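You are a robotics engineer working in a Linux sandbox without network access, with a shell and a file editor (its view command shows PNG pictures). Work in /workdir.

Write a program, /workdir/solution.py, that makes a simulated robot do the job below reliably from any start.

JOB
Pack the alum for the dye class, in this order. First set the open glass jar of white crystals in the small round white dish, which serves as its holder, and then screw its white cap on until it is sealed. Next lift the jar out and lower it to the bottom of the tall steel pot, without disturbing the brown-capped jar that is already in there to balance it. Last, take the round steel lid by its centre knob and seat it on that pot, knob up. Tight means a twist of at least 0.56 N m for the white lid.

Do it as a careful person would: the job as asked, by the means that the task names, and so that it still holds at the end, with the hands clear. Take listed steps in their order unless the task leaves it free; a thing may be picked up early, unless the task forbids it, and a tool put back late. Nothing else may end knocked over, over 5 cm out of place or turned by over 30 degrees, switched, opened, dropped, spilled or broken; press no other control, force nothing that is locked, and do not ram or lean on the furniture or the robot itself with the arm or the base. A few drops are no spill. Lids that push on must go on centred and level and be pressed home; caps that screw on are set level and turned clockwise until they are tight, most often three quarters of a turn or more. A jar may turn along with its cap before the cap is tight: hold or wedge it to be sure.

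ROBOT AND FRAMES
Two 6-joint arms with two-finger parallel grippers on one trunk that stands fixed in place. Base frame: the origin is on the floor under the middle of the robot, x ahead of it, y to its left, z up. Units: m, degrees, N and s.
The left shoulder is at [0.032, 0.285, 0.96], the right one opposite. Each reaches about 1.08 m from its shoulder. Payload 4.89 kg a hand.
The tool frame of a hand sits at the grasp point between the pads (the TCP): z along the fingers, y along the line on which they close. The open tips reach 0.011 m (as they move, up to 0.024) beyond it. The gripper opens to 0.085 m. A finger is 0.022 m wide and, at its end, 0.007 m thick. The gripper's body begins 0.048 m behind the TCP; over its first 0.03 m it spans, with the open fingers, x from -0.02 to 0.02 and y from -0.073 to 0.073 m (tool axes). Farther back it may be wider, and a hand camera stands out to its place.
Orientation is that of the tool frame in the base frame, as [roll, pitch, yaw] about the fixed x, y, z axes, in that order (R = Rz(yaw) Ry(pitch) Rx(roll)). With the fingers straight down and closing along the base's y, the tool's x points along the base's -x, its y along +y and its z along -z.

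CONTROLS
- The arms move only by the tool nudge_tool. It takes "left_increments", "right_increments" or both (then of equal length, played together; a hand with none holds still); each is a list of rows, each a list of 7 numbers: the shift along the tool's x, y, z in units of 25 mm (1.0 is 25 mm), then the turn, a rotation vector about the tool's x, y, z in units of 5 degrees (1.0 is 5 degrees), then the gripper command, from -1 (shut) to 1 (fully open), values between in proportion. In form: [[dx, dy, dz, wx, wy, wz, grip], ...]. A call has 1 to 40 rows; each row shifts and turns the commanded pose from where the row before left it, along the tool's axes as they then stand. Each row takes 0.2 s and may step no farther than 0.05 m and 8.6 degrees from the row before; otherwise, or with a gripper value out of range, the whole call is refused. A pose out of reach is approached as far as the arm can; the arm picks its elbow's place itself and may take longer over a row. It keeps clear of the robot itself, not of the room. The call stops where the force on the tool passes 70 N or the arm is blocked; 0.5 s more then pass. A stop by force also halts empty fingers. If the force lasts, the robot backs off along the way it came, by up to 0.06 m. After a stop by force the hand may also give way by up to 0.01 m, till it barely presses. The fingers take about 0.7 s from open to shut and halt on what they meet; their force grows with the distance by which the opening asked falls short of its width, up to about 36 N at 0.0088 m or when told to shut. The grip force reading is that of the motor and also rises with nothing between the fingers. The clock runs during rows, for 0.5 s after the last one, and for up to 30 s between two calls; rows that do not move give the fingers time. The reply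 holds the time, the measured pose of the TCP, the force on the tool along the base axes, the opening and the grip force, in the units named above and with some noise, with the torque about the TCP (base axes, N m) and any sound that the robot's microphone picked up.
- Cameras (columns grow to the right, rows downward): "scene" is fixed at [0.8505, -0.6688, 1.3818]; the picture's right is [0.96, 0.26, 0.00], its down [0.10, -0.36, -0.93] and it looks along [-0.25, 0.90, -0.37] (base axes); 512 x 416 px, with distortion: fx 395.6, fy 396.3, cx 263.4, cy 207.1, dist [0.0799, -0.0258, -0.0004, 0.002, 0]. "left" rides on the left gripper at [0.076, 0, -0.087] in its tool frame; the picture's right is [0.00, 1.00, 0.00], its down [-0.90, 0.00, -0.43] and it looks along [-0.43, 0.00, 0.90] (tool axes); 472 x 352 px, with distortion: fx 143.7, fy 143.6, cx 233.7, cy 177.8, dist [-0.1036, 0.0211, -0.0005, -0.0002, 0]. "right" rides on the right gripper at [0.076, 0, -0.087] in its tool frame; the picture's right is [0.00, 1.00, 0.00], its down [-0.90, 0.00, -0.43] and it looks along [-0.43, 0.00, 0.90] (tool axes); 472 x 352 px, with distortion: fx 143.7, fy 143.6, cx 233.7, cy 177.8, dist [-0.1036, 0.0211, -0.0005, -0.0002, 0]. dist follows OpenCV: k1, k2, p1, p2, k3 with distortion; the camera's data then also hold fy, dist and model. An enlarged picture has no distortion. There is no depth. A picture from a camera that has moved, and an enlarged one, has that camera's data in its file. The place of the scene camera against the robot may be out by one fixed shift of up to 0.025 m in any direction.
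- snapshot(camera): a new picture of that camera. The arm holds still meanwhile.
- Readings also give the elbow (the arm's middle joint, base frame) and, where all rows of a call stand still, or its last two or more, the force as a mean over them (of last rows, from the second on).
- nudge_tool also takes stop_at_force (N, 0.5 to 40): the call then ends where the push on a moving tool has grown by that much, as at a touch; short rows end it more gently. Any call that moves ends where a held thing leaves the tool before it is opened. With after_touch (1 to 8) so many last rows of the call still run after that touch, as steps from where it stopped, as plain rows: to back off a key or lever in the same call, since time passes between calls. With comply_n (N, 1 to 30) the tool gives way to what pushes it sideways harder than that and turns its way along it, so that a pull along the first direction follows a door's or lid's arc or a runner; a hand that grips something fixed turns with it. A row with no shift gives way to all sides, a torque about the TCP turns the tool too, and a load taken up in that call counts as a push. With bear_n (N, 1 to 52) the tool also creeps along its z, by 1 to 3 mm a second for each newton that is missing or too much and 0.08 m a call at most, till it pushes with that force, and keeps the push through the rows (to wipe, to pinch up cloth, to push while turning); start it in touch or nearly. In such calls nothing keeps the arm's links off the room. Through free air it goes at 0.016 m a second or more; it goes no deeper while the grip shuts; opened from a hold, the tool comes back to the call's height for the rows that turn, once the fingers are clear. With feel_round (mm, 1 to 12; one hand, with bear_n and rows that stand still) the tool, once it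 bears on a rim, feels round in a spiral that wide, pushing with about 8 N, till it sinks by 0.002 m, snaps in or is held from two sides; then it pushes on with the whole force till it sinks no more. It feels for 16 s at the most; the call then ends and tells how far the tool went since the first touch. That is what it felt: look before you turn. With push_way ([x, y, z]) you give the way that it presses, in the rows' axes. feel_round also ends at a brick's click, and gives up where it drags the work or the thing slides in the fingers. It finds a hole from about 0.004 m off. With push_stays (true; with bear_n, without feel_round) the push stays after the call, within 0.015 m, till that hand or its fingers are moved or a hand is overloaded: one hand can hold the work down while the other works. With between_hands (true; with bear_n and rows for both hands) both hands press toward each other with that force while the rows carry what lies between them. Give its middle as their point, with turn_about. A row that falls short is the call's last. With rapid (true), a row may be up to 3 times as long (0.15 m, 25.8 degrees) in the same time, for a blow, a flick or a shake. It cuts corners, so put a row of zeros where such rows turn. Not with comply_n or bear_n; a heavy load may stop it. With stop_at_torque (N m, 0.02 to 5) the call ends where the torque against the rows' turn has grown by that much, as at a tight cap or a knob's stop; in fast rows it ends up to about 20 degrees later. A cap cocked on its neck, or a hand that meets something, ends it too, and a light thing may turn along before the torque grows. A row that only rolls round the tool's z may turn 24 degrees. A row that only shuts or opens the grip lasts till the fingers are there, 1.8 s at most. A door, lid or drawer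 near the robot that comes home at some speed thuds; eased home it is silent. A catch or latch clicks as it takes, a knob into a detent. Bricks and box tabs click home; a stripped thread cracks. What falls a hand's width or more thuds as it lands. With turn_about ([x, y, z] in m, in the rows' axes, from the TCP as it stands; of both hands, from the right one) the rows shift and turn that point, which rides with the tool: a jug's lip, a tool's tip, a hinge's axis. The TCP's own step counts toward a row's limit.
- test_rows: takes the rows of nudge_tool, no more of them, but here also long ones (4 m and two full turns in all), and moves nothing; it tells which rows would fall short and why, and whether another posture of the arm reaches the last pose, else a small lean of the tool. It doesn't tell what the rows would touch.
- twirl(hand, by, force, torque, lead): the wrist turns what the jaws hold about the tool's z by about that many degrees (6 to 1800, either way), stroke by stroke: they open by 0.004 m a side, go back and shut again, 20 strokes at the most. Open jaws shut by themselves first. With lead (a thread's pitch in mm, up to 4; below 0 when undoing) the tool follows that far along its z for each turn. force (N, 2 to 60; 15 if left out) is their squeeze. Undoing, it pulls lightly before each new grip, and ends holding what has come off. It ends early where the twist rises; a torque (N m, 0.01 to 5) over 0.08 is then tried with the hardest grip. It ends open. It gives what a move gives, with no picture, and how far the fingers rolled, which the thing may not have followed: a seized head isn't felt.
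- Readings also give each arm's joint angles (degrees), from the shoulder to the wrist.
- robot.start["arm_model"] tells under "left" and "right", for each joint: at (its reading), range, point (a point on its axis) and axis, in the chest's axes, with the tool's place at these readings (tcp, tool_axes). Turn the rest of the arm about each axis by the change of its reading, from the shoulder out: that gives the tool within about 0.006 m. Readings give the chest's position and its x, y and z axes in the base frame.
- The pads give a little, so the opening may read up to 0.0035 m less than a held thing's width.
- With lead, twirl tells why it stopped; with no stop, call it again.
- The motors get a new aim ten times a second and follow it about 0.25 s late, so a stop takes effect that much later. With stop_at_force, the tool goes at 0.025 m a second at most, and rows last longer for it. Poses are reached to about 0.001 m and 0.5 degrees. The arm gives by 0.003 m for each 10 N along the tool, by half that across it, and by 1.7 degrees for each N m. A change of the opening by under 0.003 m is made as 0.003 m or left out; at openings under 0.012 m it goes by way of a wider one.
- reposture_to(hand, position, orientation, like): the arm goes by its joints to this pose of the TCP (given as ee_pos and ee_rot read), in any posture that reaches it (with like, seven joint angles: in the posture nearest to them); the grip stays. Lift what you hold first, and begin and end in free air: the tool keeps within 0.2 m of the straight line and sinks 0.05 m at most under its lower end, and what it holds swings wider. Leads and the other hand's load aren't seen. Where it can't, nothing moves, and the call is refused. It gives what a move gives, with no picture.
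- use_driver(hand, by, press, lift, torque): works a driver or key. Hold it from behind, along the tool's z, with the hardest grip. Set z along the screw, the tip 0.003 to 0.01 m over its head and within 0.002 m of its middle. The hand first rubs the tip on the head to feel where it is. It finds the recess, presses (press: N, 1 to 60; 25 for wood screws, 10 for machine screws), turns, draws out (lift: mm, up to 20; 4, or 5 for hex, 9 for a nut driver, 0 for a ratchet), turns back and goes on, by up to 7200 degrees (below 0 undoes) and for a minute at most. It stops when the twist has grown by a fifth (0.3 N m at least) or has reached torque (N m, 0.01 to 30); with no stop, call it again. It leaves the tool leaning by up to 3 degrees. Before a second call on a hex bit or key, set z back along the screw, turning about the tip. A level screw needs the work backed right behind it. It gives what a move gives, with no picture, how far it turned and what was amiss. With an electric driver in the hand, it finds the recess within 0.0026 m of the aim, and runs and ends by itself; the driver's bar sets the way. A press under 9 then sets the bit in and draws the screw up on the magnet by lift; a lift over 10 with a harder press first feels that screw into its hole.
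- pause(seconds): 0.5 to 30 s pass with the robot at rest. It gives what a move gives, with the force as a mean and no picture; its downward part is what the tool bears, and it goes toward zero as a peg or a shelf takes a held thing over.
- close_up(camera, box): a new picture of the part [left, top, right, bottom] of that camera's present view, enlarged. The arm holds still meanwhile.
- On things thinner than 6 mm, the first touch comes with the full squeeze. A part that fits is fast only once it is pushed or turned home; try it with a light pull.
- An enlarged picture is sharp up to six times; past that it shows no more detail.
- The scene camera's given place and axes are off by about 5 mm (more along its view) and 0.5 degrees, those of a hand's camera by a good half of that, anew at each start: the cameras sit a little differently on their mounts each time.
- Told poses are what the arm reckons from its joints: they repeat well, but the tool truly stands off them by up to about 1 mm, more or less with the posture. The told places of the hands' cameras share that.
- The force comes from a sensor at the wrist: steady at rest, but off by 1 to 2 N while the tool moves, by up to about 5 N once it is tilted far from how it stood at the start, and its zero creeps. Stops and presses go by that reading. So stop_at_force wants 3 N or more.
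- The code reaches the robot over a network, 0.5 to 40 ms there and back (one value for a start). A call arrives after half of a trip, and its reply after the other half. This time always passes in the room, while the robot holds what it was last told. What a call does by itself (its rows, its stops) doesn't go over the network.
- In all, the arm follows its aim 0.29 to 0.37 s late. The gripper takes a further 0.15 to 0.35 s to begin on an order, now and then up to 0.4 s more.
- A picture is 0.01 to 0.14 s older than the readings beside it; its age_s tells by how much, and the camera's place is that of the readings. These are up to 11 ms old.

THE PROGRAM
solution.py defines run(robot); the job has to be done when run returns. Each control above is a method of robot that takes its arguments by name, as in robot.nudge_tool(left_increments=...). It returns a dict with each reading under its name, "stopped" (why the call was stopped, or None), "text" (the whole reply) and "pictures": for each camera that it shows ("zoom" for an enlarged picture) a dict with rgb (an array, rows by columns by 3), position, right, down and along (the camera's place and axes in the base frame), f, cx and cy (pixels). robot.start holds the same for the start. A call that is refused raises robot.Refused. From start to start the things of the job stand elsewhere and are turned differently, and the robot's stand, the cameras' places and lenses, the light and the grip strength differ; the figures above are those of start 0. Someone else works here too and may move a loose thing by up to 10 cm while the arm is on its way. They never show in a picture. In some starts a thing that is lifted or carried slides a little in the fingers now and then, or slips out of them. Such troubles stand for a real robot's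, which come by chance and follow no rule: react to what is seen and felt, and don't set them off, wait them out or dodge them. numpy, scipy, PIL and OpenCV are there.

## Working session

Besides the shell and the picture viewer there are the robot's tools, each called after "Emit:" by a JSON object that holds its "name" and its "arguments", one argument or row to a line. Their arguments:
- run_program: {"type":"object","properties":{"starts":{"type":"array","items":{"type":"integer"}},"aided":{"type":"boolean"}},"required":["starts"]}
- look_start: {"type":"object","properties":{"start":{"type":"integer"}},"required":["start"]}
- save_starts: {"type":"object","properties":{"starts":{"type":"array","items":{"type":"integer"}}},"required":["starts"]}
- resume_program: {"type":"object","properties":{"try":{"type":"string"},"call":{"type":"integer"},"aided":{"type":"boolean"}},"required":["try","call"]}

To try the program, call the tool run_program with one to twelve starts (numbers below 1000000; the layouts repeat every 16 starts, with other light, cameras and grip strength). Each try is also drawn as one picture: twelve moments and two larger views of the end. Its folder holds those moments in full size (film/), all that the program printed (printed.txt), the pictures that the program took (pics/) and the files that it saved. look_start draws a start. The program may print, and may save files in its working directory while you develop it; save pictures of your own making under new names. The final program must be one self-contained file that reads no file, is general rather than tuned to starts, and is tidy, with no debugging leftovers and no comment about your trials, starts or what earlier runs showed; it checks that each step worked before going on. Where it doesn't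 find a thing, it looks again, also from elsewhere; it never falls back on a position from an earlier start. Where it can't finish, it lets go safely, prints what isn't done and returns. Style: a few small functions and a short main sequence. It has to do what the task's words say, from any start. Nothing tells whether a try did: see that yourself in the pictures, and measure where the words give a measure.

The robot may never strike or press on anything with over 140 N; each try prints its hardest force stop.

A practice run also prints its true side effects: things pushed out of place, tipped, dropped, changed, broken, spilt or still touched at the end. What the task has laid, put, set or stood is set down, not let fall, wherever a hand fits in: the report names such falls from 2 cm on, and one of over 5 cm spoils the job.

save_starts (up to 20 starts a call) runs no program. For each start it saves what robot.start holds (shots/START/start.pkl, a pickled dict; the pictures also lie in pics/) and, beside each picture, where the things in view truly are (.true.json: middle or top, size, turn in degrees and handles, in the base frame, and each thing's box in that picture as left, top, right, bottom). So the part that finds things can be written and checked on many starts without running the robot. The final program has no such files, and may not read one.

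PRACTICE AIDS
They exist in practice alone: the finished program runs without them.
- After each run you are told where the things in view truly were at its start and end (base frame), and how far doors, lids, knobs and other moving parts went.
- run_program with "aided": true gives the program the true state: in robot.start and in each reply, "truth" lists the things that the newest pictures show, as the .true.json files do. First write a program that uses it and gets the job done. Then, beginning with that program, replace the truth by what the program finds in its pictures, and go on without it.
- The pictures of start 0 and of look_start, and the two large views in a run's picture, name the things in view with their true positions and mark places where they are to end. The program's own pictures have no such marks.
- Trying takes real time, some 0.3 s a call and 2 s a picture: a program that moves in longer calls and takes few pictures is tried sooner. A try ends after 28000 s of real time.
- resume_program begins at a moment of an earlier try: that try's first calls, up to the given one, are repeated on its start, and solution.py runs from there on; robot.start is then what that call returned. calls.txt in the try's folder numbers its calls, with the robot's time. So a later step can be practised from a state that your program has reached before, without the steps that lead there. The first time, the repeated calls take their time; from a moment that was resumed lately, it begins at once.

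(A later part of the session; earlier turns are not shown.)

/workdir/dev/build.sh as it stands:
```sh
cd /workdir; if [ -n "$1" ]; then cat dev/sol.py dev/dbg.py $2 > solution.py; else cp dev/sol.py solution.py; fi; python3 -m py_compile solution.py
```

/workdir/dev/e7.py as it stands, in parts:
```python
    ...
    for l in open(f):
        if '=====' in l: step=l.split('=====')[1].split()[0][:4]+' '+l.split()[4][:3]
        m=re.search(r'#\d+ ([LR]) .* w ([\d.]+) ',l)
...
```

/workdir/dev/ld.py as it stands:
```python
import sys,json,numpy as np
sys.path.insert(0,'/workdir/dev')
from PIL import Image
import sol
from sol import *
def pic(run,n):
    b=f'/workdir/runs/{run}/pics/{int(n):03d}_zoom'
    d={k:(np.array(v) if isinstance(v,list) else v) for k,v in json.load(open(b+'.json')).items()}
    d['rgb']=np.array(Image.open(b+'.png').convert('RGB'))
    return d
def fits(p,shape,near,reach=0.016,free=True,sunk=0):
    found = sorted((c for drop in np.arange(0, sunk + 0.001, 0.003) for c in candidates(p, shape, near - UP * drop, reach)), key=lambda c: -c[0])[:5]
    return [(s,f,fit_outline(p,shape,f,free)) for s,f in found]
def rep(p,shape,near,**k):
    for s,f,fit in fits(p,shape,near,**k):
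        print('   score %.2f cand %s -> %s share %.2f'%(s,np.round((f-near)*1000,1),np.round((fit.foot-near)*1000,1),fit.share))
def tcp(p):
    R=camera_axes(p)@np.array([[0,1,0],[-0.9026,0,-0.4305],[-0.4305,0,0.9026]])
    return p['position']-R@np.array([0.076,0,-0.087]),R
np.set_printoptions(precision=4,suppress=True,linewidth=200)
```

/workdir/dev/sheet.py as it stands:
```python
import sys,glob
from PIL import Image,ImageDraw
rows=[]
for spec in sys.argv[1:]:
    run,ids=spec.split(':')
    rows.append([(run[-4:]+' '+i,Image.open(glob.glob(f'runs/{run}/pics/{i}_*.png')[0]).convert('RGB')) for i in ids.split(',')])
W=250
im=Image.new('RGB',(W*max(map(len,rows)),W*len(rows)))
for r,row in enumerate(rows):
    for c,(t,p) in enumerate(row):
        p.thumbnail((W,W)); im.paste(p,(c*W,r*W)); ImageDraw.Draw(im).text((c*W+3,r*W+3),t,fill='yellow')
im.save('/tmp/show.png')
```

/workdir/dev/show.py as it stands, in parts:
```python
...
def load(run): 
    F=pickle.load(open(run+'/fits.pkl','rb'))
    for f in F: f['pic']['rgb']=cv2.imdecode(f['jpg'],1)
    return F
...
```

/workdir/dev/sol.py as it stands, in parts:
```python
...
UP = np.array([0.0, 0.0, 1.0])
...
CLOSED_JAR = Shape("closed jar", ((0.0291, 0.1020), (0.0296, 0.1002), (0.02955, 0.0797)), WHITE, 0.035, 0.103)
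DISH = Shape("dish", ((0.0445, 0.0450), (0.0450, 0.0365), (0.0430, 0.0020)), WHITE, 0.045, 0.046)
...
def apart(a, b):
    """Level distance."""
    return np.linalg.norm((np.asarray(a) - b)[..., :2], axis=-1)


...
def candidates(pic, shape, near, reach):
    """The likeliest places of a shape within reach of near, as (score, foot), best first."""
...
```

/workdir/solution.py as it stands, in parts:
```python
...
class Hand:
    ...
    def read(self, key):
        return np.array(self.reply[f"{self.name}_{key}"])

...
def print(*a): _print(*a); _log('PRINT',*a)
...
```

```bash
cd /workdir && sed -i "s/l.split()\[4\]\[:3\]/(l.split()+['']*2)[4][:3]/" dev/e7.py && python3 dev/e7.py 013 015 021 024
```

```text
find thi pot* free open                    n  22 score [0.65, 0.68, 0.7] med 0.75 | share [0.82, 0.84, 0.89, 0.91] med 0.93 36#4| xy90 6.4 z90 5.4
find thi dish free open                    n 220 score [0.45, 0.46, 0.49] med 0.74 | share [0.63, 0.68, 0.72, 0.72] med 0.93 8#28| xy90 5.3 z90 4.6
sett jar jar free open                     n  55 score [0.21, 0.25, 0.34] med 0.54 | share [0.47, 0.56, 0.58, 0.76] med 0.93 5#31| xy90 1.7 z90 1.4
sett jar dish free open                    n  22 score [0.67, 0.76, 0.76] med 0.78 | share [0.81, 0.82, 0.83, 0.86] med 0.93 35#33| xy90 1.2 z90 0.5
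sett jar cap free open                     n  26 score [0.25, 0.25, 0.26] med 0.76 | share [0.4, 0.41, 0.47, 0.47] med 0.93 2#36| xy90 246.6 z90 8.1
sett jar jar* fixed open                   n  21 score [0.64, 0.64, 0.65] med 0.71 | share [0.48, 0.82, 0.82, 0.83] med 0.91 10#43| xy90 1.6 z90 0.8
sett jar jar* free held                    n 112 score [0.21, 0.22, 0.22] med 0.73 | share [0.57, 0.61, 0.64, 0.71] med 0.94 36#52| xy90 2.2 z90 1.0
sett jar dish fixed held                   n  22 score [0.42, 0.42, 0.43] med 0.51 | share [0.67, 0.68, 0.68, 0.7] med 0.74 10#50| xy90 1.4 z90 0.5
sett cap cap free open                     n  52 score [0.55, 0.58, 0.59] med 0.74 | share [0.77, 0.78, 0.81, 0.81] med 0.95 11#86| xy90 2.7 z90 3.9
sett cap jar free open                     n  22 score [0.53, 0.55, 0.55] med 0.58 | share [0.89, 0.93, 0.93, 0.93] med 0.96 15#66| xy90 1.6 z90 0.8
sett cap cap fixed open                    n   5 score [0.39, 0.47, 0.49] med 0.49 | share [0.89, 1.0, 1.0, 1.0] med 1.00 5#74| xy90 1.6 z90 1.4
sett cap cap free held                     n  17 score [0.26, 0.28, 0.31] med 0.35 | share [0.96, 0.97, 0.98, 0.98] med 0.98 6#88| xy90 1.9 z90 1.9
sett cap cap* free held                    n  74 score [0.38, 0.4, 0.42] med 0.65 | share [0.85, 0.86, 0.89, 0.89] med 0.97 1024#85| xy90 1.7 z90 1.7
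sett cap jar fixed held                    n  22 score [0.36, 0.36, 0.38] med 0.40 | share [0.65, 0.69, 0.7, 0.7] med 0.73 15#80| xy90 1.5 z90 0.8
sett cap closed jar free open              n  22 score [0.6, 0.62, 0.62] med 0.66 | share [0.92, 0.92, 0.92, 0.93] med 0.97 10#88| xy90 1.5 z90 2.7
scre cap closed jar free open              n  52 score [0.49, 0.49, 0.5] med 0.65 | share [0.9, 0.91, 0.92, 0.92] med 0.96 1024#145| xy90 1.5 z90 2.7
scre cap closed jar free held              n   8 score [0.53, 0.54, 0.54] med 0.55 | share [0.99, 0.99, 1.0, 1.0] med 1.00 1#105| xy90 1.4 z90 1.7
lowe jar pot* free open                    n  30 score [0.46, 0.48, 0.55] med 0.72 | share [0.86, 0.89, 0.89, 0.89] med 0.96 14#143| xy90 2.1 z90 1.0
lowe jar brown-capped jar free open        n  38 score [0.05, 0.05, 0.05] med 0.67 | share [0.38, 0.41, 0.41, 0.42] med 0.83 6#152| xy90 46.6 z90 6.2
lowe jar closed jar free open              n  60 score [0.16, 0.26, 0.27] med 0.56 | share [0.68, 0.68, 0.71, 0.75] med 0.93 2#158| xy90 4.4 z90 5.8
lowe jar closed jar* fixed open            n  19 score [0.54, 0.59, 0.62] med 0.69 | share [0.51, 0.53, 0.6, 0.69] med 0.79 14#156| xy90 1.7 z90 1.2
lowe jar closed jar* free held             n 128 score [0.26, 0.26, 0.27] med 0.57 | share [0.6, 0.61, 0.62, 0.65] med 0.84 9#173| xy90 2.1 z90 1.9
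lowe jar pot* fixed held                   n  22 score [0.43, 0.48, 0.52] med 0.59 | share [0.4, 0.7, 0.72, 0.72] med 0.84 6#171| xy90 3.6 z90 1.1
seat lid steel lid* free open              n  35 score [0.44, 0.59, 0.6] med 0.72 | share [0.72, 0.75, 0.76, 0.77] med 0.91 2#183| xy90 2.4 z90 1.6
seat lid pot* free open                    n  23 score [0.69, 0.7, 0.7] med 0.76 | share [0.83, 0.84, 0.84, 0.84] med 0.87 5#223| xy90 2.2 z90 1.1
seat lid steel lid* free held              n 212 score [-0.1, -0.09, -0.05] med 0.37 | share [0.37, 0.38, 0.41, 0.43] med 0.78 5#218| xy90 3.3 z90 2.8
seat lid steel lid* fixed held             n  24 score [0.03, 0.38, 0.4] med 0.42 | share [0.36, 0.62, 0.66, 0.68] med 0.72 1#215| xy90 3.0 z90 1.4
seat lid pot* free held                    n  12 score [0.69, 0.75, 0.75] med 0.76 | share [0.82, 0.87, 0.87, 0.87] med 0.90 9#199| xy90 2.1 z90 1.0
sett cap cap* fixed open                   n  16 score [0.66, 0.71, 0.71] med 0.80 | share [0.88, 0.94, 0.98, 0.99] med 1.00 5#91| xy90 1.4 z90 1.1
lowe jar closed jar fixed open             n   2 score [0.04, 0.24] med 0.14 | share [0.51, 0.82] med 0.82 2#161| xy90 3.0 z90 3.5
sett jar jar fixed open                    n   1 score [0.46] med 0.46 | share [0.82] med 0.82 3#43| xy90 0.7 z90 0.4
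sett jar jar free held                     n   5 score [0.36, 0.48, 0.49] med 0.49 | share [0.9, 0.92, 0.95, 0.97] med 0.95 3#45| xy90 0.9 z90 0.8
lowe jar closed jar free held              n   7 score [0.03, 0.04, 0.18] med 0.20 | share [0.77, 0.79, 0.79, 0.87] med 0.87 5#165| xy90 2.0 z90 2.2
sett jar jar* free open                    n  18 score [0.57, 0.62, 0.69] med 0.73 | share [0.75, 0.87, 0.87, 0.89] med 0.95 1020#45| xy90 1.4 z90 0.8
sett cap cap* free open                    n  17 score [0.83, 0.84, 0.86] med 0.89 | share [0.93, 0.94, 0.95, 0.98] med 1.00 1024#73| xy90 1.6 z90 1.4
scre cap closed jar* free open             n  14 score [0.71, 0.71, 0.71] med 0.74 | share [0.97, 0.97, 0.99, 1.0] med 1.00 15#99| xy90 1.6 z90 1.4
scre cap closed jar* free held             n  14 score [0.81, 0.81, 0.81] med 0.82 | share [0.97, 0.97, 1.0, 1.0] med 1.00 15#103| xy90 1.4 z90 1.4
lowe jar closed jar* free open             n  33 score [0.46, 0.51, 0.53] med 0.67 | share [0.66, 0.7, 0.71, 0.72] med 0.85 1020#215| xy90 1.8 z90 1.9
lowe jar pot* free held                    n   2 score [0.76, 0.77] med 0.77 | share [0.91, 0.93] med 0.93 13#182| xy90 2.3 z90 1.1
lowe jar brown-capped jar free held        n   2 score [0.72, 0.74] med 0.73 | share [0.89, 0.92] med 0.92 13#185| xy90 1.8 z90 1.2
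seat lid steel lid* fixed open             n   3 score [0.43, 0.44, 0.44] med 0.44 | share [0.72, 0.74, 0.74] med 0.74 35#206| xy90 2.8 z90 0.8
sett jar dish free held                    n   2 score [0.75, 0.78] med 0.77 | share [0.94, 1.0] med 1.00 13#52| xy90 0.1 z90 0.1
lowe jar closed jar* fixed held            n   1 score [0.66] med 0.66 | share [0.97] med 0.97 13#195| xy90 1.7 z90 0.2
sett cap jar free held                     n   1 score [0.58] med 0.58 | share [0.94] med 0.94 5#103| xy90 0.3 z90 0.4
```

```bash
cd /workdir && sh dev/build.sh && diff dev/sol_v5.py solution.py; python3 - <<'EOF'
import ast,builtins
t=ast.parse(open('/workdir/solution.py').read())
defs={n.name for n in ast.walk(t) if isinstance(n,(ast.FunctionDef,ast.ClassDef))}|{x.id for n in t.body if isinstance(n,ast.Assign) for x in ast.walk(n.targets[0]) if isinstance(x,ast.Name)}
used={n.id for n in ast.walk(t) if isinstance(n,ast.Name) and isinstance(n.ctx,ast.Load)}|{n.attr for n in ast.walk(t) if isinstance(n,ast.Attribute)}
print('unused',defs-used)
print(sorted(((n.end_lineno-n.lineno+1,n.name) for n in ast.walk(t) if isinstance(n,ast.FunctionDef)),reverse=True)[:8])
EOF
```

```text
44c44
< JAR_TOP = Grip(0.060, 0.0782, 0.013, 0.072)
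---
> JAR_TOP = Grip(0.060, 0.0795, 0.013, 0.072)
48,49c48,49
< # offset: a held thing's foot in the tool frame, now and when it was taken. trail: the poses passed since.
< Load = namedtuple("Load", "shape grip offset first_offset trail")
---
> # offset: a held thing's foot in the tool frame. trail: the poses passed since it was taken.
> Load = namedtuple("Load", "shape grip offset trail")
61a62,65
> def stands_at(foot, place, within, height=0.005):
>     return apart(foot, place) < within and abs(foot[2] - place[2]) < height
> 
> 
318c322
<         pic = self.look(shape, near, reach + 0.004)
---
>         pic = self.look(shape, near, reach + sunk / 2 + 0.004)
322c326
<         return max((fit for fit in fits if fit.share >= share and abs(fit.foot[2] - near[2]) < 0.025),
---
>         return max((fit for fit in fits if fit.share >= share and stands_at(fit.foot, near, reach, 0.025)),
346c350
<         self.blocked = []       # (place, heading) of grips at which a finger met something
---
>         self.failed = []        # (place, heading) of grips that did not work, to come from another side
362a367,371
>     def has_room(self, hand, position, attitude, gap, ignore=()):
>         """Whether the open hand reaches a pose, and keeps a gap to the things there."""
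>         points = position + hand_points(FULL_OPENING) @ orientation(attitude).T
>         return hand.reaches(position, attitude) and self.clearance(points, ignore) > gap
> 
396,397c405
<             points = position + hand_points(FULL_OPENING) @ orientation(attitude).T
<             if hand.reaches(position, attitude) and self.clearance(points) > 0.02:
---
>             if self.has_room(hand, position, attitude, 0.02):
437,438c445,446
<                 blocked = sum(apart(foot, p) < 0.02 and abs(attitude[0] - h) < 45 for p, h in self.blocked)
<                 best = max(best, (min(room, 0.035) - 1e-4 * abs(swing) - 0.02 * blocked, attitude),
---
>                 failures = sum(apart(foot, p) < 0.02 and abs(attitude[0] - h) < 45 for p, h in self.failed)
>                 best = max(best, (min(room, 0.035) / (1 + failures) - 1e-4 * abs(swing), attitude),
456a465,467
>         foot = self.places[shape]
>         tcp = grip_point(foot, grip, attitude)
>         self.failed.append((foot, attitude[0]))
459,462c470,472
<         foot, way = self.places[shape], orientation(attitude)[:, 2]
<         self.travel(hand, grip_point(foot, grip, attitude) - back * way, attitude)
<         fit = hand.follow(shape, foot)
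<         if not fit:
---
>         self.travel(hand, tcp - back * orientation(attitude)[:, 2], attitude)
>         fit = hand.follow(shape, foot, 0.4)
>         if not fit or apart(fit.foot, foot) > 0.006:
464,471c474,476
<         foot = self.places[shape] = fit.foot
<         tcp = grip_point(foot, grip, attitude)
<         hand.move(tcp - back * way, within=0.001)
<         if hand.glide(tcp, step=0.006, stop_at_force=5):
<             self.blocked.append((foot, attitude[0]))
<             raise Setback(f"a finger met something beside the {shape.name}")
<         fit = hand.follow(shape, foot, 0.35, free_height=False)
<         if not fit or apart(fit.foot, foot) > 0.005:
---
>         hand.move(tcp, step=0.006, stop_at_force=5)
>         fit = hand.follow(shape, foot, 0.35)
>         if not fit or apart(fit.foot, foot) > 0.006:
474,476c479,480
<         fit = hand.follow(shape, foot) or fit
<         offset = (fit.foot - hand.position) @ hand.axes
<         hand.load = Load(shape, grip, offset, offset, [])
---
>         fit = hand.follow(shape, fit.foot, reach=0.007) or fit
>         hand.load = Load(shape, grip, (fit.foot - hand.position) @ hand.axes, [])
477a482
>         self.failed.pop()
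494c499
<     """Make sure that the hand still holds its load, and see whether that has slid in the fingers."""
---
>     """Make sure that the hand still holds its load, and see how far that has slid down in the fingers."""
496,504c501,506
<     load = hand.load
<     fit = hand.follow(load.shape, load_foot(hand) + UP * 0.003, sunk=0.018)
<     foot = fit.foot if fit else load_foot(hand)
<     if load.shape is LID:       # it tips about its knob, and comes level under it again when set down
<         under_knob = hand.position + hand.axes @ load.first_offset
<         if not fit or apart(foot, under_knob) > 0.007:
<             raise Setback("the steel lid has tipped in the fingers")
<         foot = np.array([*under_knob[:2], foot[2]])
<     hand.load = load._replace(offset=(foot - hand.position) @ hand.axes)
---
>     shape, foot = hand.load.shape, load_foot(hand)
>     fit = hand.follow(shape, foot + UP * 0.003, reach=0.007 if shape is LID else 0.003, sunk=0.018)
>     if fit:
>         hand.load = hand.load._replace(offset=(np.array([*foot[:2], fit.foot[2]]) - hand.position) @ hand.axes)
>     elif shape is LID:
>         raise Setback("the steel lid has tipped in the fingers")
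521,525c523,524
<     for _ in range(2):
<         carry(hand, np.array([*goal[:2], min(load_foot(hand)[2], goal[2] + 0.012)]), step=0.006,
<               within=0.0006, stop_at_force=6)
<         if apart(load_foot(hand), goal) < 0.001:
<             break
---
>     carry(hand, np.array([*goal[:2], min(load_foot(hand)[2], goal[2] + 0.012)]), step=0.006,
>           within=0.0006, stop_at_force=6)
592,595d590
< def stands_in(foot, floor, within, height=0.005):
<     return apart(foot, floor) < within and abs(foot[2] - floor[2]) < height
< 
< 
599c594
<     if not stands_in(jar, bench.places[DISH] + UP * DISH_FLOOR, 0.008):
---
>     if not stands_at(jar, bench.places[DISH] + UP * DISH_FLOOR, 0.008):
616c611
<         if not stands_in(bench.find(hand, JAR), fit.foot + UP * DISH_FLOOR, 0.008):
---
>         if not stands_at(bench.find(hand, JAR), fit.foot + UP * DISH_FLOOR, 0.008):
731c726
<     if not stands_in(bench.find(turner, CLOSED_JAR), jar, 0.010, 0.008):
---
>     if not stands_at(bench.find(turner, CLOSED_JAR), jar, 0.010, 0.008):
768a764,795
> def righting_poses(under_cap, way):
>     """For a jar that leans along way: grip its cap, ease its foot off the rim, turn it, set it down."""
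>     heading = (np.degrees(np.arctan2(way[1], way[0])) + 90) % 180 - 90
>     askew, upright = ((heading, np.copysign(12, way[0]) * side, 0) for side in (-1, 1))
>     foot = under_cap - 0.05 * way + UP * 0.021
>     offset = (foot - under_cap - UP * CLOSED_JAR.height) @ orientation(askew)
>     return [(foot + ahead * way + rise * UP - orientation(attitude) @ offset, attitude) for ahead, rise, attitude
>             in ((0, 0, askew), (0.010, 0.010, askew), (0.016, -0.008, upright), (0.016, -0.025, upright))]
> 
> 
> def right_leaning_jar(bench):
>     """If the jar has fallen askew into the dish, take it by the cap and turn it upright."""
>     floor = bench.places[DISH] + UP * DISH_FLOOR
>     bench.aim(bench.busy, floor + UP * CLOSED_JAR.height, 0.17)
>     score, under_cap = candidates(bench.busy.look(CLOSED_JAR, floor, 0.06), CLOSED_JAR, floor, 0.06)[0]
>     if score < 0.25 or apart(under_cap, floor) < 0.025:
>         return
>     poses = righting_poses(under_cap, (under_cap - floor) / apart(under_cap, floor))
>     for hand in (bench.busy, bench.other(bench.busy)):
>         if all(bench.has_room(hand, *pose, 0.008, (CLOSED_JAR, DISH)) for pose in poses):
>             bench.use(hand)
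>             hand.fingers(FULL_OPENING)
>             bench.travel(hand, poses[0][0] + UP * 0.06, poses[0][1])
>             hand.move(*poses[0], step=0.006, stop_at_force=5)
>             hand.fingers(0)
>             for pose in poses[1:]:
>                 hand.glide(*pose, step=0.004, stop_at_force=8)
>             hand.fingers(FULL_OPENING)
>             hand.move(hand.position + UP * 0.05, step=0.012, within=0.01)
>             raise Setback("the jar was leaning in the dish")
> 
> 
771c798
<     return stands_in(bench.find(hand, CLOSED_JAR), floor, POT.radius - JAR.radius, 0.012)
---
>     return stands_at(bench.find(hand, CLOSED_JAR), floor, POT.radius - JAR.radius, 0.012)
774a802
>     right_leaning_jar(bench)
806c834
<     return stands_in(bench.find(hand, LID), bench.places[POT] + UP * LID_SEATED, 0.004, 0.0035)
---
>     return stands_at(bench.find(hand, LID), bench.places[POT] + UP * LID_SEATED, 0.004, 0.0035)
unused {'__init__', 'run'}
[(36, 'screw_cap_tight'), (31, 'candidates'), (25, 'plan_into_pot'), (24, 'set_cap_on_jar'), (22, 'set_jar_in_dish'), (20, 'take'), (20, 'right_leaning_jar'), (20, 'lower_jar_into_pot')]
```

```bash
cd /workdir && cat > /tmp/d.py <<'EOF'
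import sys,glob,pickle,re; sys.path.insert(0,'/workdir/dev')
from ld import *
out=[]
for f in sorted(glob.glob('/workdir/runs/0*/fits.pkl')):
    if not re.search('/0(13|15|21|24)_',f): continue
    seen=set()
    for d in pickle.load(open(f,'rb')):
        if d['shape']=='dish' and d['share']>.8 and d['n'] not in seen and abs(tcp(d['pic'])[0][2]-1.14)<.02:
            seen.add(d['n']); p=dict(d['pic'],rgb=cv2.imdecode(d['jpg'],1)); fl=d['foot']+UP*.008
            s,u=candidates(p,CLOSED_JAR,fl,.06)[0]; out.append((round(float(s),2),round(float(apart(u,fl))*1000)))
print(len(out),sorted(out,reverse=True))
EOF
python3 /tmp/d.py
```

```text
43 [(0.31, 9), (0.31, 8), (0.3, 8), (0.3, 6), (0.29, 6), (0.28, 16), (0.28, 14), (0.28, 14), (0.28, 7), (0.27, 7), (0.26, 8), (0.26, 8), (0.26, 6), (0.25, 14), (0.25, 9), (0.25, 9), (0.25, 8), (0.25, 7), (0.24, 15), (0.24, 15), (0.24, 7), (0.23, 15), (0.23, 14), (0.23, 14), (0.23, 7), (0.23, 6), (0.22, 20), (0.22, 14), (0.22, 14), (0.22, 13), (0.22, 13), (0.21, 15), (0.21, 13), (0.21, 13), (0.21, 8), (0.2, 18), (0.19, 16), (0.19, 14), (0.19, 13), (0.19, 13), (0.18, 21), (0.18, 21), (0.15, 10)]
```

Emit:
{"name": "run_program", "arguments": {
  "starts": [1028,1029,1030,1031,1032,1033,1034,1035,1036,1037,1038,1039]
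}}

```text
start 1028: the program ran to its end; ended at 609 s after 252 calls; force stops 0; side effects: none; picture: runs/025_start1028/film.png
truly, at the start (base frame, m): alum jar middle [0.742, -0.079, 0.909], turned -43.0 degrees; weighing dish top [0.75, 0.061, 0.868], turned -156.0 degrees; mordant pot middle [0.937, 0.02, 0.956], turned -91.0 degrees; stock pot lid middle [0.736, 0.437, 0.89], turned -3.0 degrees
truly, at the end (base frame, m): alum jar middle [0.742, -0.079, 0.909], turned -43.0 degrees; weighing dish top [0.75, 0.061, 0.868], turned -156.0 degrees; mordant pot middle [0.937, 0.02, 0.956], turned -91.0 degrees; stock pot lid middle [0.736, 0.437, 0.89], turned -3.0 degrees
truly, parts that move: woad dye bottle pump slides from 0 (shut) to 13 (open) mm: -0 at the start, -0 to -0 on the way, -0 at the end; weld dye bottle pump slides from 0 (shut) to 13 (open) mm: -0 at the start, -0 to -0 on the way, -0 at the end; dye bench second drawer slides from 0 (shut) to 340 (open) mm: 0 at the start, 0 to 0 on the way, 0 at the end
Setback in finding the things: the dish was not seen from all sides
Setback in finding the things: the dish was not seen from all sides
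Setback in finding the things: the dish was not seen from all sides
Setback in finding the things: the dish was not seen from all sides
Setback in finding the things: the dish was not seen from all sides
Setback in finding the things: the dish was not seen from all sides
Setback in finding the things: the dish was not seen from all sides
Setback in finding the things: the dish was not seen from all sides
Setback in finding the things: the dish was not seen from all sides
Setback in finding the things: the dish was not seen from all sides
Not done: finding the things, setting the jar in the dish, setting the cap on the jar, screwing the cap tight, lowering the jar into the pot, seating the lid on the pot

start 1029: the program ran to its end; ended at 422 s after 212 calls; force stops 0; side effects: none; picture: runs/025_start1029/film.png
truly, at the start (base frame, m): alum jar middle [0.703, -0.151, 0.909], turned -58.0 degrees; weighing dish top [0.619, -0.041, 0.868], turned -90.0 degrees; mordant pot middle [0.887, -0.13, 0.956], turned -91.0 degrees; stock pot lid middle [0.802, 0.273, 0.89], turned -67.0 degrees
truly, at the end (base frame, m): weighing dish top [0.619, -0.041, 0.868], turned -90.0 degrees; mordant pot middle [0.887, -0.13, 0.956], turned -91.0 degrees; stock pot lid middle [0.885, -0.129, 1.074], turned -92.0 degrees; tongs middle [0.665, 0.654, 0.875], turned -90.0 degrees; right hot plate heat dial middle [0.773, 0.565, 0.903], turned to 210.0 degrees (shut 210.0, open 0.0)
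truly, parts that move: right hot plate heat dial turns from 210 (shut) to 0 (open) degrees: 210 at the start, 210 to 210 on the way, 210 at the end; woad dye bottle pump slides from 0 (shut) to 13 (open) mm: -0 at the start, -0 to -0 on the way, -0 at the end; weld dye bottle pump slides from 0 (shut) to 13 (open) mm: -0 at the start, -0 to -0 on the way, -0 at the end; dye bench second drawer slides from 0 (shut) to 340 (open) mm: 0 at the start, 0 to 0 on the way, 0 at the end; kitchen scale tare button slides from 0 (shut) to 2 (open) mm: -0 at the start, -0 to -0 on the way, -0 at the end; dye bench third drawer slides from 0 (shut) to 340 (open) mm: 0 at the start, 0 to 0 on the way, 0 at the end; madder dye bottle pump slides from 0 (shut) to 13 (open) mm: -0 at the start, -0 to -0 on the way, -0 at the end; dye bench first drawer slides from 0 (shut) to 340 (open) mm: 0 at the start, 0 to 0 on the way, 0 at the end
The cap is sealed with a twist of 0.84 N m.
The alum is packed.

start 1030: the program ran to its end; ended at 425 s after 218 calls; force stops 0; side effects: none; picture: runs/025_start1030/film.png
truly, at the start (base frame, m): alum jar middle [0.672, -0.163, 0.909], turned 99.0 degrees; weighing dish top [0.737, -0.043, 0.868], turned 65.0 degrees; mordant pot middle [0.937, -0.08, 0.956], turned -91.0 degrees; stock pot lid middle [0.869, 0.27, 0.89], turned -61.0 degrees
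truly, at the end (base frame, m): weighing dish top [0.737, -0.043, 0.868], turned 65.0 degrees; mordant pot middle [0.937, -0.08, 0.956], turned -91.0 degrees; stock pot lid middle [0.936, -0.081, 1.075], turned -82.0 degrees
truly, parts that move: woad dye bottle pump slides from 0 (shut) to 13 (open) mm: -0 at the start, -0 to -0 on the way, -0 at the end; dye bench second drawer slides from 0 (shut) to 340 (open) mm: 0 at the start, 0 to 0 on the way, 0 at the end; weld dye bottle pump slides from 0 (shut) to 13 (open) mm: -0 at the start, -0 to -0 on the way, -0 at the end; kitchen scale tare button slides from 0 (shut) to 2 (open) mm: -0 at the start, -0 to -0 on the way, -0 at the end; dye bench third drawer slides from 0 (shut) to 340 (open) mm: 0 at the start, 0 to 0 on the way, 0 at the end; small spray bottle trigger turns from 0 (shut) to 20 (open) degrees: -0 at the start, -0 to -0 on the way, -0 at the end; right hot plate heat dial turns from 210 (shut) to 0 (open) degrees: 210 at the start, 210 to 210 on the way, 210 at the end; madder dye bottle pump slides from 0 (shut) to 13 (open) mm: -0 at the start, -0 to -0 on the way, -0 at the end
The cap is sealed with a twist of 0.84 N m.
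The alum is packed.

start 1031: the program ran to its end; ended at 409 s after 211 calls; force stops 0; side effects: none; picture: runs/025_start1031/film.png
truly, at the start (base frame, m): alum jar middle [0.605, -0.031, 0.909], turned 93.0 degrees; weighing dish top [0.634, 0.079, 0.868], turned 99.0 degrees; mordant pot middle [0.887, -0.03, 0.956], turned -91.0 degrees; stock pot lid middle [0.857, 0.344, 0.89], turned -21.0 degrees
truly, at the end (base frame, m): alum jar middle [0.904, -0.067, 0.914], turned 59.0 degrees; weighing dish top [0.634, 0.079, 0.868], turned 99.0 degrees; mordant pot middle [0.887, -0.03, 0.956], turned -91.0 degrees; stock pot lid middle [0.886, -0.03, 1.075], turned -46.0 degrees; kitchen scale middle [0.77, -0.4, 0.869], turned -90.0 degrees
truly, parts that move: woad dye bottle pump slides from 0 (shut) to 13 (open) mm: -0 at the start, -0 to -0 on the way, -0 at the end; dye bench second drawer slides from 0 (shut) to 340 (open) mm: 0 at the start, 0 to 0 on the way, 0 at the end; dye bench third drawer slides from 0 (shut) to 340 (open) mm: 0 at the start, 0 to 0 on the way, 0 at the end; weld dye bottle pump slides from 0 (shut) to 13 (open) mm: -0 at the start, -0 to -0 on the way, -0 at the end; small spray bottle trigger turns from 0 (shut) to 20 (open) degrees: -0 at the start, -0 to -0 on the way, -0 at the end; madder dye bottle pump slides from 0 (shut) to 13 (open) mm: -0 at the start, -0 to -0 on the way, -0 at the end; right hot plate heat dial turns from 210 (shut) to 0 (open) degrees: 210 at the start, 210 to 210 on the way, 210 at the end; dye bench first drawer slides from 0 (shut) to 340 (open) mm: 0 at the start, 0 to 0 on the way, 0 at the end
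The cap is sealed with a twist of 0.82 N m.
The alum is packed.

start 1032: the program ran to its end; ended at 474 s after 243 calls; force stops 0; side effects: none; picture: runs/025_start1032/film.png
truly, at the start (base frame, m): alum jar middle [0.711, -0.188, 0.909], turned -81.0 degrees; weighing dish top [0.622, -0.031, 0.868], turned 20.0 degrees; mordant pot middle [0.887, -0.08, 0.956], turned -91.0 degrees; stock pot lid middle [0.801, 0.284, 0.89], turned 14.0 degrees
truly, at the end (base frame, m): weighing dish top [0.622, -0.031, 0.868], turned 20.0 degrees; mordant pot middle [0.887, -0.08, 0.956], turned -91.0 degrees; stock pot lid middle [0.886, -0.08, 1.075], turned -6.0 degrees; kitchen scale middle [0.77, -0.45, 0.869], turned -90.0 degrees
truly, parts that move: woad dye bottle pump slides from 0 (shut) to 13 (open) mm: -0 at the start, -0 to -0 on the way, -0 at the end; weld dye bottle pump slides from 0 (shut) to 13 (open) mm: -0 at the start, -0 to -0 on the way, -0 at the end; dye bench second drawer slides from 0 (shut) to 340 (open) mm: 0 at the start, 0 to 0 on the way, 0 at the end; kitchen scale tare button slides from 0 (shut) to 2 (open) mm: -0 at the start, -0 to -0 on the way, -0 at the end; small spray bottle trigger turns from 0 (shut) to 20 (open) degrees: -0 at the start, -0 to -0 on the way, -0 at the end; dye bench third drawer slides from 0 (shut) to 340 (open) mm: 0 at the start, 0 to 0 on the way, 0 at the end; madder dye bottle pump slides from 0 (shut) to 13 (open) mm: -0 at the start, -0 to -0 on the way, -0 at the end; right hot plate heat dial turns from 210 (shut) to 0 (open) degrees: 210 at the start, 210 to 210 on the way, 210 at the end
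Setback in setting the jar in the dish: the right hand was stopped: stopped in row 8 (right hand): the held thing left the tool; the commanded pose is now the measured one
The cap is sealed with a twist of 0.83 N m.
Setback in seating the lid on the pot: the steel lid is not between the fingers
The alum is packed.

start 1033: the program ran to its end; ended at 415 s after 216 calls; force stops 0; side effects: none; picture: runs/025_start1033/film.png
truly, at the start (base frame, m): alum jar middle [0.714, -0.174, 0.909], turned -14.0 degrees; weighing dish top [0.61, -0.046, 0.868], turned 102.0 degrees; mordant pot middle [0.887, -0.13, 0.956], turned -91.0 degrees; stock pot lid middle [0.796, 0.22, 0.89], turned -127.0 degrees
truly, at the end (base frame, m): weighing dish top [0.61, -0.046, 0.868], turned 102.0 degrees; mordant pot middle [0.887, -0.13, 0.956], turned -91.0 degrees; stock pot lid middle [0.886, -0.131, 1.075], turned -147.0 degrees; tongs middle [0.665, 0.654, 0.875], turned -90.0 degrees; right hot plate heat dial middle [0.774, 0.565, 0.903], turned to 210.0 degrees (shut 210.0, open 0.0)
truly, parts that move: right hot plate heat dial turns from 210 (shut) to 0 (open) degrees: 210 at the start, 210 to 210 on the way, 210 at the end; woad dye bottle pump slides from 0 (shut) to 13 (open) mm: -0 at the start, -0 to -0 on the way, -0 at the end; weld dye bottle pump slides from 0 (shut) to 13 (open) mm: -0 at the start, -0 to -0 on the way, -0 at the end; dye bench second drawer slides from 0 (shut) to 340 (open) mm: 0 at the start, 0 to 0 on the way, 0 at the end; kitchen scale tare button slides from 0 (shut) to 2 (open) mm: -0 at the start, -0 to -0 on the way, -0 at the end; dye bench third drawer slides from 0 (shut) to 340 (open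) mm: 0 at the start, 0 to 0 on the way, 0 at the end; madder dye bottle pump slides from 0 (shut) to 13 (open) mm: -0 at the start, -0 to -0 on the way, -0 at the end; dye bench first drawer slides from 0 (shut) to 340 (open) mm: 0 at the start, 0 to 0 on the way, 0 at the end
The cap is sealed with a twist of 0.84 N m.
The alum is packed.

start 1034: the program ran to its end; ended at 283 s after 109 calls; force stops 0; side effects: none; picture: runs/025_start1034/film.png
truly, at the start (base frame, m): alum jar middle [0.624, -0.074, 0.909], turned -110.0 degrees; weighing dish top [0.618, 0.045, 0.868], turned -154.0 degrees; mordant pot middle [0.887, 0.02, 0.956], turned -91.0 degrees; stock pot lid middle [0.818, 0.418, 0.89], turned -176.0 degrees
truly, at the end (base frame, m): alum jar middle [0.624, -0.074, 0.909], turned -110.0 degrees; weighing dish top [0.618, 0.045, 0.868], turned -154.0 degrees; mordant pot middle [0.887, 0.02, 0.956], turned -91.0 degrees; stock pot lid middle [0.818, 0.418, 0.89], turned -176.0 degrees; sponge middle [0.7, -0.61, 0.876]; white lid middle [0.67, -0.19, 0.867], turned -90.0 degrees; kitchen scale middle [0.77, -0.35, 0.869], turned -90.0 degrees
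truly, parts that move: woad dye bottle pump slides from 0 (shut) to 13 (open) mm: -0 at the start, -0 to -0 on the way, -0 at the end; dye bench second drawer slides from 0 (shut) to 340 (open) mm: 0 at the start, 0 to 0 on the way, 0 at the end
Setback in finding the things: the dish was not seen from all sides
Setback in finding the things: the dish was not seen from all sides
Setback in finding the things: the dish was not seen from all sides
Setback in finding the things: the dish was not seen from all sides
Setback in finding the things: the dish was not seen from all sides
Setback in finding the things: the dish was not seen from all sides
Setback in finding the things: the dish was not seen from all sides
Setback in finding the things: the dish was not seen from all sides
Setback in finding the things: the dish was not seen from all sides
Setback in finding the things: the dish was not seen from all sides
Not done: finding the things, setting the jar in the dish, setting the cap on the jar, screwing the cap tight, lowering the jar into the pot, seating the lid on the pot

start 1035: the program ran to its end; ended at 414 s after 215 calls; force stops 0; side effects: none; picture: runs/025_start1035/film.png
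truly, at the start (base frame, m): alum jar middle [0.676, -0.074, 0.909], turned 69.0 degrees; weighing dish top [0.688, 0.132, 0.868], turned 13.0 degrees; mordant pot middle [0.937, 0.02, 0.956], turned -91.0 degrees; stock pot lid middle [0.811, 0.397, 0.89], turned 44.0 degrees
truly, at the end (base frame, m): weighing dish top [0.688, 0.132, 0.868], turned 13.0 degrees; mordant pot middle [0.937, 0.02, 0.956], turned -91.0 degrees; stock pot lid middle [0.935, 0.02, 1.074], turned 18.0 degrees
truly, parts that move: woad dye bottle pump slides from 0 (shut) to 13 (open) mm: -0 at the start, -0 to -0 on the way, -0 at the end; dye bench second drawer slides from 0 (shut) to 340 (open) mm: 0 at the start, 0 to 0 on the way, 0 at the end; dye bench third drawer slides from 0 (shut) to 340 (open) mm: 0 at the start, 0 to 0 on the way, 0 at the end; weld dye bottle pump slides from 0 (shut) to 13 (open) mm: -0 at the start, -0 to -0 on the way, -0 at the end; small spray bottle trigger turns from 0 (shut) to 20 (open) degrees: -0 at the start, -0 to -0 on the way, -0 at the end; madder dye bottle pump slides from 0 (shut) to 13 (open) mm: -0 at the start, -0 to -0 on the way, -0 at the end; right hot plate heat dial turns from 210 (shut) to 0 (open) degrees: 210 at the start, 210 to 210 on the way, 210 at the end; dye bench first drawer slides from 0 (shut) to 340 (open) mm: 0 at the start, 0 to 0 on the way, 0 at the end
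The cap is sealed with a twist of 0.81 N m.
The alum is packed.

start 1036: the program ran to its end; ended at 409 s after 212 calls; force stops 0; side effects: none; picture: runs/025_start1036/film.png
truly, at the start (base frame, m): alum jar middle [0.631, -0.255, 0.909], turned 101.0 degrees; weighing dish top [0.63, -0.092, 0.868], turned 124.0 degrees; mordant pot middle [0.887, -0.13, 0.956], turned -91.0 degrees; stock pot lid middle [0.821, 0.226, 0.89], turned -94.0 degrees
truly, at the end (base frame, m): alum jar middle [0.918, -0.167, 0.914], turned 68.0 degrees; weighing dish top [0.63, -0.092, 0.868], turned 124.0 degrees; mordant pot middle [0.887, -0.13, 0.956], turned -91.0 degrees; stock pot lid middle [0.886, -0.13, 1.074], turned -112.0 degrees; tongs middle [0.665, 0.654, 0.875], turned -90.0 degrees; right hot plate heat dial middle [0.773, 0.565, 0.903], turned to 210.0 degrees (shut 210.0, open 0.0)
truly, parts that move: woad dye bottle pump slides from 0 (shut) to 13 (open) mm: -0 at the start, -0 to -0 on the way, -0 at the end; weld dye bottle pump slides from 0 (shut) to 13 (open) mm: -0 at the start, -0 to -0 on the way, -0 at the end; dye bench second drawer slides from 0 (shut) to 340 (open) mm: 0 at the start, 0 to 0 on the way, 0 at the end; right hot plate heat dial turns from 210 (shut) to 0 (open) degrees: 210 at the start, 210 to 210 on the way, 210 at the end; kitchen scale tare button slides from 0 (shut) to 2 (open) mm: -0 at the start, -0 to -0 on the way, -0 at the end; dye bench third drawer slides from 0 (shut) to 340 (open) mm: 0 at the start, 0 to 0 on the way, 0 at the end; madder dye bottle pump slides from 0 (shut) to 13 (open) mm: -0 at the start, -0 to -0 on the way, -0 at the end; dye bench first drawer slides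 from 0 (shut) to 340 (open) mm: 0 at the start, 0 to 0 on the way, 0 at the end
The cap is sealed with a twist of 0.82 N m.
The alum is packed.

start 1037: the program ran to its end; ended at 417 s after 209 calls; force stops 0; side effects: none; picture: runs/025_start1037/film.png
truly, at the start (base frame, m): alum jar middle [0.607, -0.104, 0.909], turned -98.0 degrees; weighing dish top [0.614, 0.074, 0.868], turned 119.0 degrees; mordant pot middle [0.887, -0.03, 0.956], turned -91.0 degrees; stock pot lid middle [0.703, 0.34, 0.89], turned -112.0 degrees
truly, at the end (base frame, m): alum jar middle [0.903, -0.067, 0.914], turned -105.0 degrees; weighing dish top [0.614, 0.074, 0.868], turned 119.0 degrees; mordant pot middle [0.887, -0.03, 0.956], turned -91.0 degrees; stock pot lid middle [0.886, -0.03, 1.075], turned -137.0 degrees; kitchen scale middle [0.77, -0.4, 0.869], turned -90.0 degrees
truly, parts that move: woad dye bottle pump slides from 0 (shut) to 13 (open) mm: -0 at the start, -0 to -0 on the way, -0 at the end; dye bench second drawer slides from 0 (shut) to 340 (open) mm: 0 at the start, 0 to 0 on the way, 0 at the end; dye bench third drawer slides from 0 (shut) to 340 (open) mm: 0 at the start, 0 to 0 on the way, 0 at the end; weld dye bottle pump slides from 0 (shut) to 13 (open) mm: -0 at the start, -0 to -0 on the way, -0 at the end; small spray bottle trigger turns from 0 (shut) to 20 (open) degrees: -0 at the start, -0 to -0 on the way, -0 at the end; madder dye bottle pump slides from 0 (shut) to 13 (open) mm: -0 at the start, -0 to -0 on the way, -0 at the end; right hot plate heat dial turns from 210 (shut) to 0 (open) degrees: 210 at the start, 210 to 210 on the way, 210 at the end; dye bench first drawer slides from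 0 (shut) to 340 (open) mm: 0 at the start, 0 to 0 on the way, 0 at the end
The cap is sealed with a twist of 0.83 N m.
The alum is packed.

start 1038: the program ran to its end; ended at 418 s after 214 calls; force stops 0; side effects: none; picture: runs/025_start1038/film.png
truly, at the start (base frame, m): alum jar middle [0.708, -0.042, 0.909], turned -70.0 degrees; weighing dish top [0.65, 0.163, 0.868], turned 137.0 degrees; mordant pot middle [0.887, 0.07, 0.956], turned -91.0 degrees; stock pot lid middle [0.833, 0.451, 0.89], turned 33.0 degrees
truly, at the end (base frame, m): alum jar middle [0.912, 0.026, 0.914], turned -98.0 degrees; weighing dish top [0.65, 0.163, 0.868], turned 137.0 degrees; mordant pot middle [0.887, 0.07, 0.956], turned -91.0 degrees; stock pot lid middle [0.887, 0.07, 1.074], turned 6.0 degrees; sponge middle [0.7, -0.56, 0.876]; weighing dish middle [0.65, 0.163, 0.883], turned 137.0 degrees
truly, parts that move: woad dye bottle pump slides from 0 (shut) to 13 (open) mm: -0 at the start, -0 to -0 on the way, -0 at the end; small spray bottle trigger turns from 0 (shut) to 20 (open) degrees: -0 at the start, -0 to -0 on the way, -0 at the end; kitchen scale tare button slides from 0 (shut) to 2 (open) mm: -0 at the start, -0 to -0 on the way, -0 at the end; dye bench second drawer slides from 0 (shut) to 340 (open) mm: 0 at the start, 0 to 0 on the way, 0 at the end; dye bench third drawer slides from 0 (shut) to 340 (open) mm: 0 at the start, 0 to 0 on the way, 0 at the end; weld dye bottle pump slides from 0 (shut) to 13 (open) mm: -0 at the start, -0 to -0 on the way, -0 at the end; madder dye bottle pump slides from 0 (shut) to 13 (open) mm: -0 at the start, -0 to -0 on the way, -0 at the end; right hot plate heat dial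 turns from 210 (shut) to 0 (open) degrees: 210 at the start, 210 to 210 on the way, 210 at the end
The cap is sealed with a twist of 0.82 N m.
The alum is packed.

start 1039: the program ran to its end; ended at 485 s after 253 calls; force stops 0; side effects: none; picture: runs/025_start1039/film.png
truly, at the start (base frame, m): alum jar middle [0.753, -0.181, 0.909], turned 142.0 degrees; weighing dish top [0.724, -0.048, 0.868], turned 90.0 degrees; mordant pot middle [0.937, -0.08, 0.956], turned -91.0 degrees; stock pot lid middle [0.788, 0.244, 0.89], turned 9.0 degrees
truly, at the end (base frame, m): weighing dish top [0.724, -0.048, 0.868], turned 90.0 degrees; mordant pot middle [0.937, -0.08, 0.956], turned -91.0 degrees; stock pot lid middle [0.936, -0.08, 1.075], turned -11.0 degrees
truly, parts that move: woad dye bottle pump slides from 0 (shut) to 13 (open) mm: -0 at the start, -0 to -0 on the way, -0 at the end; dye bench second drawer slides from 0 (shut) to 340 (open) mm: 0 at the start, 0 to 0 on the way, 0 at the end; kitchen scale tare button slides from 0 (shut) to 2 (open) mm: -0 at the start, -0 to -0 on the way, -0 at the end; dye bench third drawer slides from 0 (shut) to 340 (open) mm: 0 at the start, 0 to 0 on the way, 0 at the end; weld dye bottle pump slides from 0 (shut) to 13 (open) mm: -0 at the start, -0 to -0 on the way, -0 at the end; small spray bottle trigger turns from 0 (shut) to 20 (open) degrees: -0 at the start, -0 to -0 on the way, -0 at the end; right hot plate heat dial turns from 210 (shut) to 0 (open) degrees: 210 at the start, 210 to 210 on the way, 210 at the end; madder dye bottle pump slides from 0 (shut) to 13 (open) mm: -0 at the start, -0 to -0 on the way, -0 at the end
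Setback in setting the jar in the dish: the dish is no longer where it was
The cap is sealed with a twist of 0.81 N m.
Setback in seating the lid on the pot: the left hand was stopped: stopped in row 6 (left hand): the held thing left the tool; the commanded pose is now the measured one
The alum is packed.
```

```bash
cd /workdir; for s in 1028 1034 1039; do ls runs/025_start$s/pics | grep zoom.png | sed 's/_zoom.png//' | head -36 | tr '\n' ' '; echo; done
cat > /tmp/a.py <<'EOF'
import sys,glob; sys.path.insert(0,'/workdir/dev')
from ld import *
for run,dish,cnt in (('025_start1028',(0.75,0.061,.86),(2,18)),('025_start1034',(0.618,0.045,.86),(2,11))):
    dish=np.array(dish)
    for f in sorted(glob.glob(f'/workdir/runs/{run}/pics/*_zoom.png'))[cnt[0]:cnt[1]]:
        n=int(f.split('/')[-1][:3]); p=pic(run,n)
        print(run[-4:],n,p['position'],'f%d'%p['f'],[(round(float(s),2),np.round((fit.foot-dish)*1000).astype(int).tolist(),round(float(fit.share),2)) for s,c,fit in fits(p,DISH,dish,reach=.025)[:2]])
EOF
python3 /tmp/a.py
```

```text
004 005 007 008 012 015 020 025 028 029 030 031 034 035 040 041 042 047 048 052 055 060 065 070 072 075 077 080 082 083 084 087 088 092 093 094 
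004 005 007 008 012 015 018 021 024 026 029 032 035 038 040 043 046 049 052 054 057 060 063 066 068 071 073 076 078 081 083 086 088 091 093 095 
004 005 007 008 012 015 018 021 028 030 033 036 039 042 043 045 047 050 051 055 058 060 062 065 066 075 077 082 084 086 089 091 092 094 097 104 
1028 7 [ 0.6076 -0.0769  1.2911] f223 [(0.73, [-1, 1, -2], 0.61), (0.12, [21, 17, 4], 0.32)]
1028 8 [ 0.6079 -0.077   1.2911] f1076 [(0.78, [-1, 2, -3], 0.83), (0.11, [22, -11, -6], 0.32)]
1028 12 [0.6757 0.0861 1.2321] f876 [(0.47, [-4, 5, 10], 1.0), (0.1, [21, 9, 0], 0.37)]
1028 15 [0.8201 0.0919 1.1331] f675 [(0.22, [4, -1, 7], 0.65), (-1.0, [-75, -74, 0], 0.13)]
1028 20 [0.6767 0.0856 1.1336] f667 [(0.35, [-2, 4, -5], 0.5), (0.13, [20, -4, -1], 0.42)]
1028 25 [ 0.79   -0.0011  1.1333] f665 [(0.22, [-1, -4, 6], 0.72), (0.04, [18, 16, 4], 0.44)]
1028 28 [0.6761 0.0864 1.159 ] f735 [(0.36, [-2, 4, -7], 0.49), (0.13, [21, -3, -5], 0.27)]
1028 29 [0.6761 0.0864 1.159 ] f245 [(0.36, [-4, 4, 9], 0.88), (0.15, [7, -17, 3], 0.28)]
1028 30 [0.676  0.0864 1.159 ] f603 [(0.35, [-2, 4, -7], 0.5), (0.14, [9, -19, 0], 0.38)]
1028 31 [0.676  0.0864 1.159 ] f894 [(0.06, [-117, 35, 254], 0.0), (0.03, [-117, 38, 254], 0.0)]
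1028 34 [ 0.7909 -0.001   1.1591] f724 [(0.28, [-1, -4, 6], 0.67), (0.03, [15, 20, 0], 0.43)]
1028 35 [ 0.7909 -0.001   1.1591] f243 [(0.31, [-1, -4, 8], 0.68), (0.05, [11, 22, -3], 0.28)]
1028 40 [0.8063 0.115  1.1591] f735 [(0.33, [6, 2, 10], 0.75), (-0.0, [-18, -14, 0], 0.23)]
1028 41 [0.8063 0.115  1.1591] f245 [(0.37, [5, 1, 8], 0.58), (0.03, [-14, -24, 2], 0.39)]
1028 42 [0.8063 0.115  1.1591] f645 [(0.35, [3, 1, 2], 0.47), (-1.0, [-74, -71, -5], 0.17)]
1028 47 [ 0.6074 -0.0769  1.2922] f224 [(0.72, [-1, 1, -1], 0.58), (0.12, [22, 10, -2], 0.38)]
1034 7 [ 0.6083 -0.0759  1.2922] f223 [(0.66, [1, 2, 1], 0.79), (-1.0, [-68, -75, 26], 0.38)]
1034 8 [ 0.6086 -0.0757  1.292 ] f795 [(0.68, [1, 2, 1], 0.84), (-1.0, [-72, -75, -4], 0.17)]
1034 12 [0.5482 0.0761 1.2323] f892 [(0.56, [-3, 3, 10], 0.97), (0.12, [23, -9, -5], 0.36)]
1034 15 [0.6789 0.0937 1.1334] f666 [(0.36, [0, -3, 1], 0.49), (0.06, [-9, 24, -4], 0.38)]
1034 18 [0.5473 0.0761 1.133 ] f676 [(0.39, [0, 3, -6], 0.54), (0.14, [22, -3, -1], 0.31)]
1034 21 [ 0.63   -0.0272  1.1329] f667 [(0.4, [-2, -3, 9], 0.96), (0.1, [21, -9, 2], 0.39)]
1034 24 [0.549  0.077  1.1648] f747 [(0.47, [-2, 3, 9], 0.97), (-1.0, [-71, -76, -11], 0.12)]
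1034 26 [0.546  0.0763 1.2328] f892 [(0.56, [-2, 3, 10], 0.94), (-1.0, [-93, -18, 291], 0.0)]
1034 29 [0.6769 0.0944 1.1329] f667 [(0.34, [3, 0, 9], 0.9), (0.07, [-10, 24, 0], 0.38)]
```

```bash
cd /workdir && grep -h "mount_error" runs/0{13,15,21,24}_*/log.txt | sed 's/.*-> //' | python3 -c "
import sys,numpy as np
v=[eval(l) for l in sys.stdin]; e=np.array([x[0] for x in v]); np.set_printoptions(precision=1,suppress=True)
print(len(e),'std',e.std(0),'max',abs(e).max(0),'misfit',max(x[1] for x in v))"
cat > /tmp/a.py <<'EOF'
import sys,glob; sys.path.insert(0,'/workdir/dev')
from ld import *
run='025_start1039'; dish=np.array([0.724,-0.048,.86])
for n in (30,33,36,39,42,47,66,77,92):
    p=pic(run,n)
    print(n,tcp(p)[0],'free',[(round(float(s),2),np.round((fit.foot-dish)*1000).astype(int).tolist(),round(float(fit.share),2)) for s,c,fit in fits(p,DISH,dish)[:2]],'fixed',[(round(float(s),2),np.round((fit.foot-dish)*1000).astype(int).tolist(),round(float(fit.share),2)) for s,c,fit in fits(p,DISH,dish,free=False)[:1]])
EOF
python3 /tmp/a.py; python3 dev/sheet.py 025_start1039:047,060,065,066,077,092
```

```text
44 std [1.6 1.8 2.6 3.1 3.  1.4] max [3.9 3.9 6.3 8.3 7.8 3.5] misfit 0.4427
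30 [ 0.7216 -0.0499  1.146 ] free [(0.75, [-1, -3, -1], 0.78), (-1.0, [-64, -63, 1], 0.18)] fixed [(0.75, [-1, -3, 0], 0.66)]
33 [ 0.7223 -0.0496  1.0456] free [(0.68, [-1, 4, 2], 0.93), (-1.0, [-64, -63, 8], 0.18)] fixed [(0.68, [-2, 3, 0], 0.62)]
36 [ 0.7217 -0.05    1.0457] free [(0.71, [-2, -2, 2], 0.79), (-1.0, [-63, -63, -6], 0.12)] fixed [(0.71, [-1, -2, 0], 0.78)]
39 [ 0.7224 -0.0504  1.0456] free [(0.72, [2, 0, 0], 0.74), (-1.0, [-68, -62, -7], 0.17)] fixed [(0.72, [2, 0, 0], 0.74)]
42 [ 0.6798 -0.0491  1.2415] free [(0.71, [0, -3, 0], 0.72), (-1.0, [-65, -64, 8], 0.32)] fixed [(0.71, [0, -4, 0], 0.72)]
47 [ 0.6789 -0.049   1.175 ] free [(0.68, [-1, -3, 0], 0.83), (-1.0, [-66, -65, -10], 0.23)] fixed [(0.68, [-1, -3, 0], 0.88)]
66 [ 0.7215 -0.0484  0.9817] free [(0.49, [-2, -2, 2], 0.79), (-1.0, [-81, -63, 54], 0.12)] fixed [(0.49, [-1, -2, 0], 0.57)]
77 [ 0.7241 -0.0466  1.0734] free [(0.72, [-1, -2, 0], 0.83), (-1.0, [-75, -61, 50], 0.08)] fixed [(0.72, [-1, -2, 0], 0.82)]
92 [ 0.7229 -0.0474  0.9846] free [(0.5, [-2, -2, 2], 0.72), (-1.0, [-56, -65, -19], 0.17)] fixed [(0.5, [-1, -2, 0], 0.53)]
```

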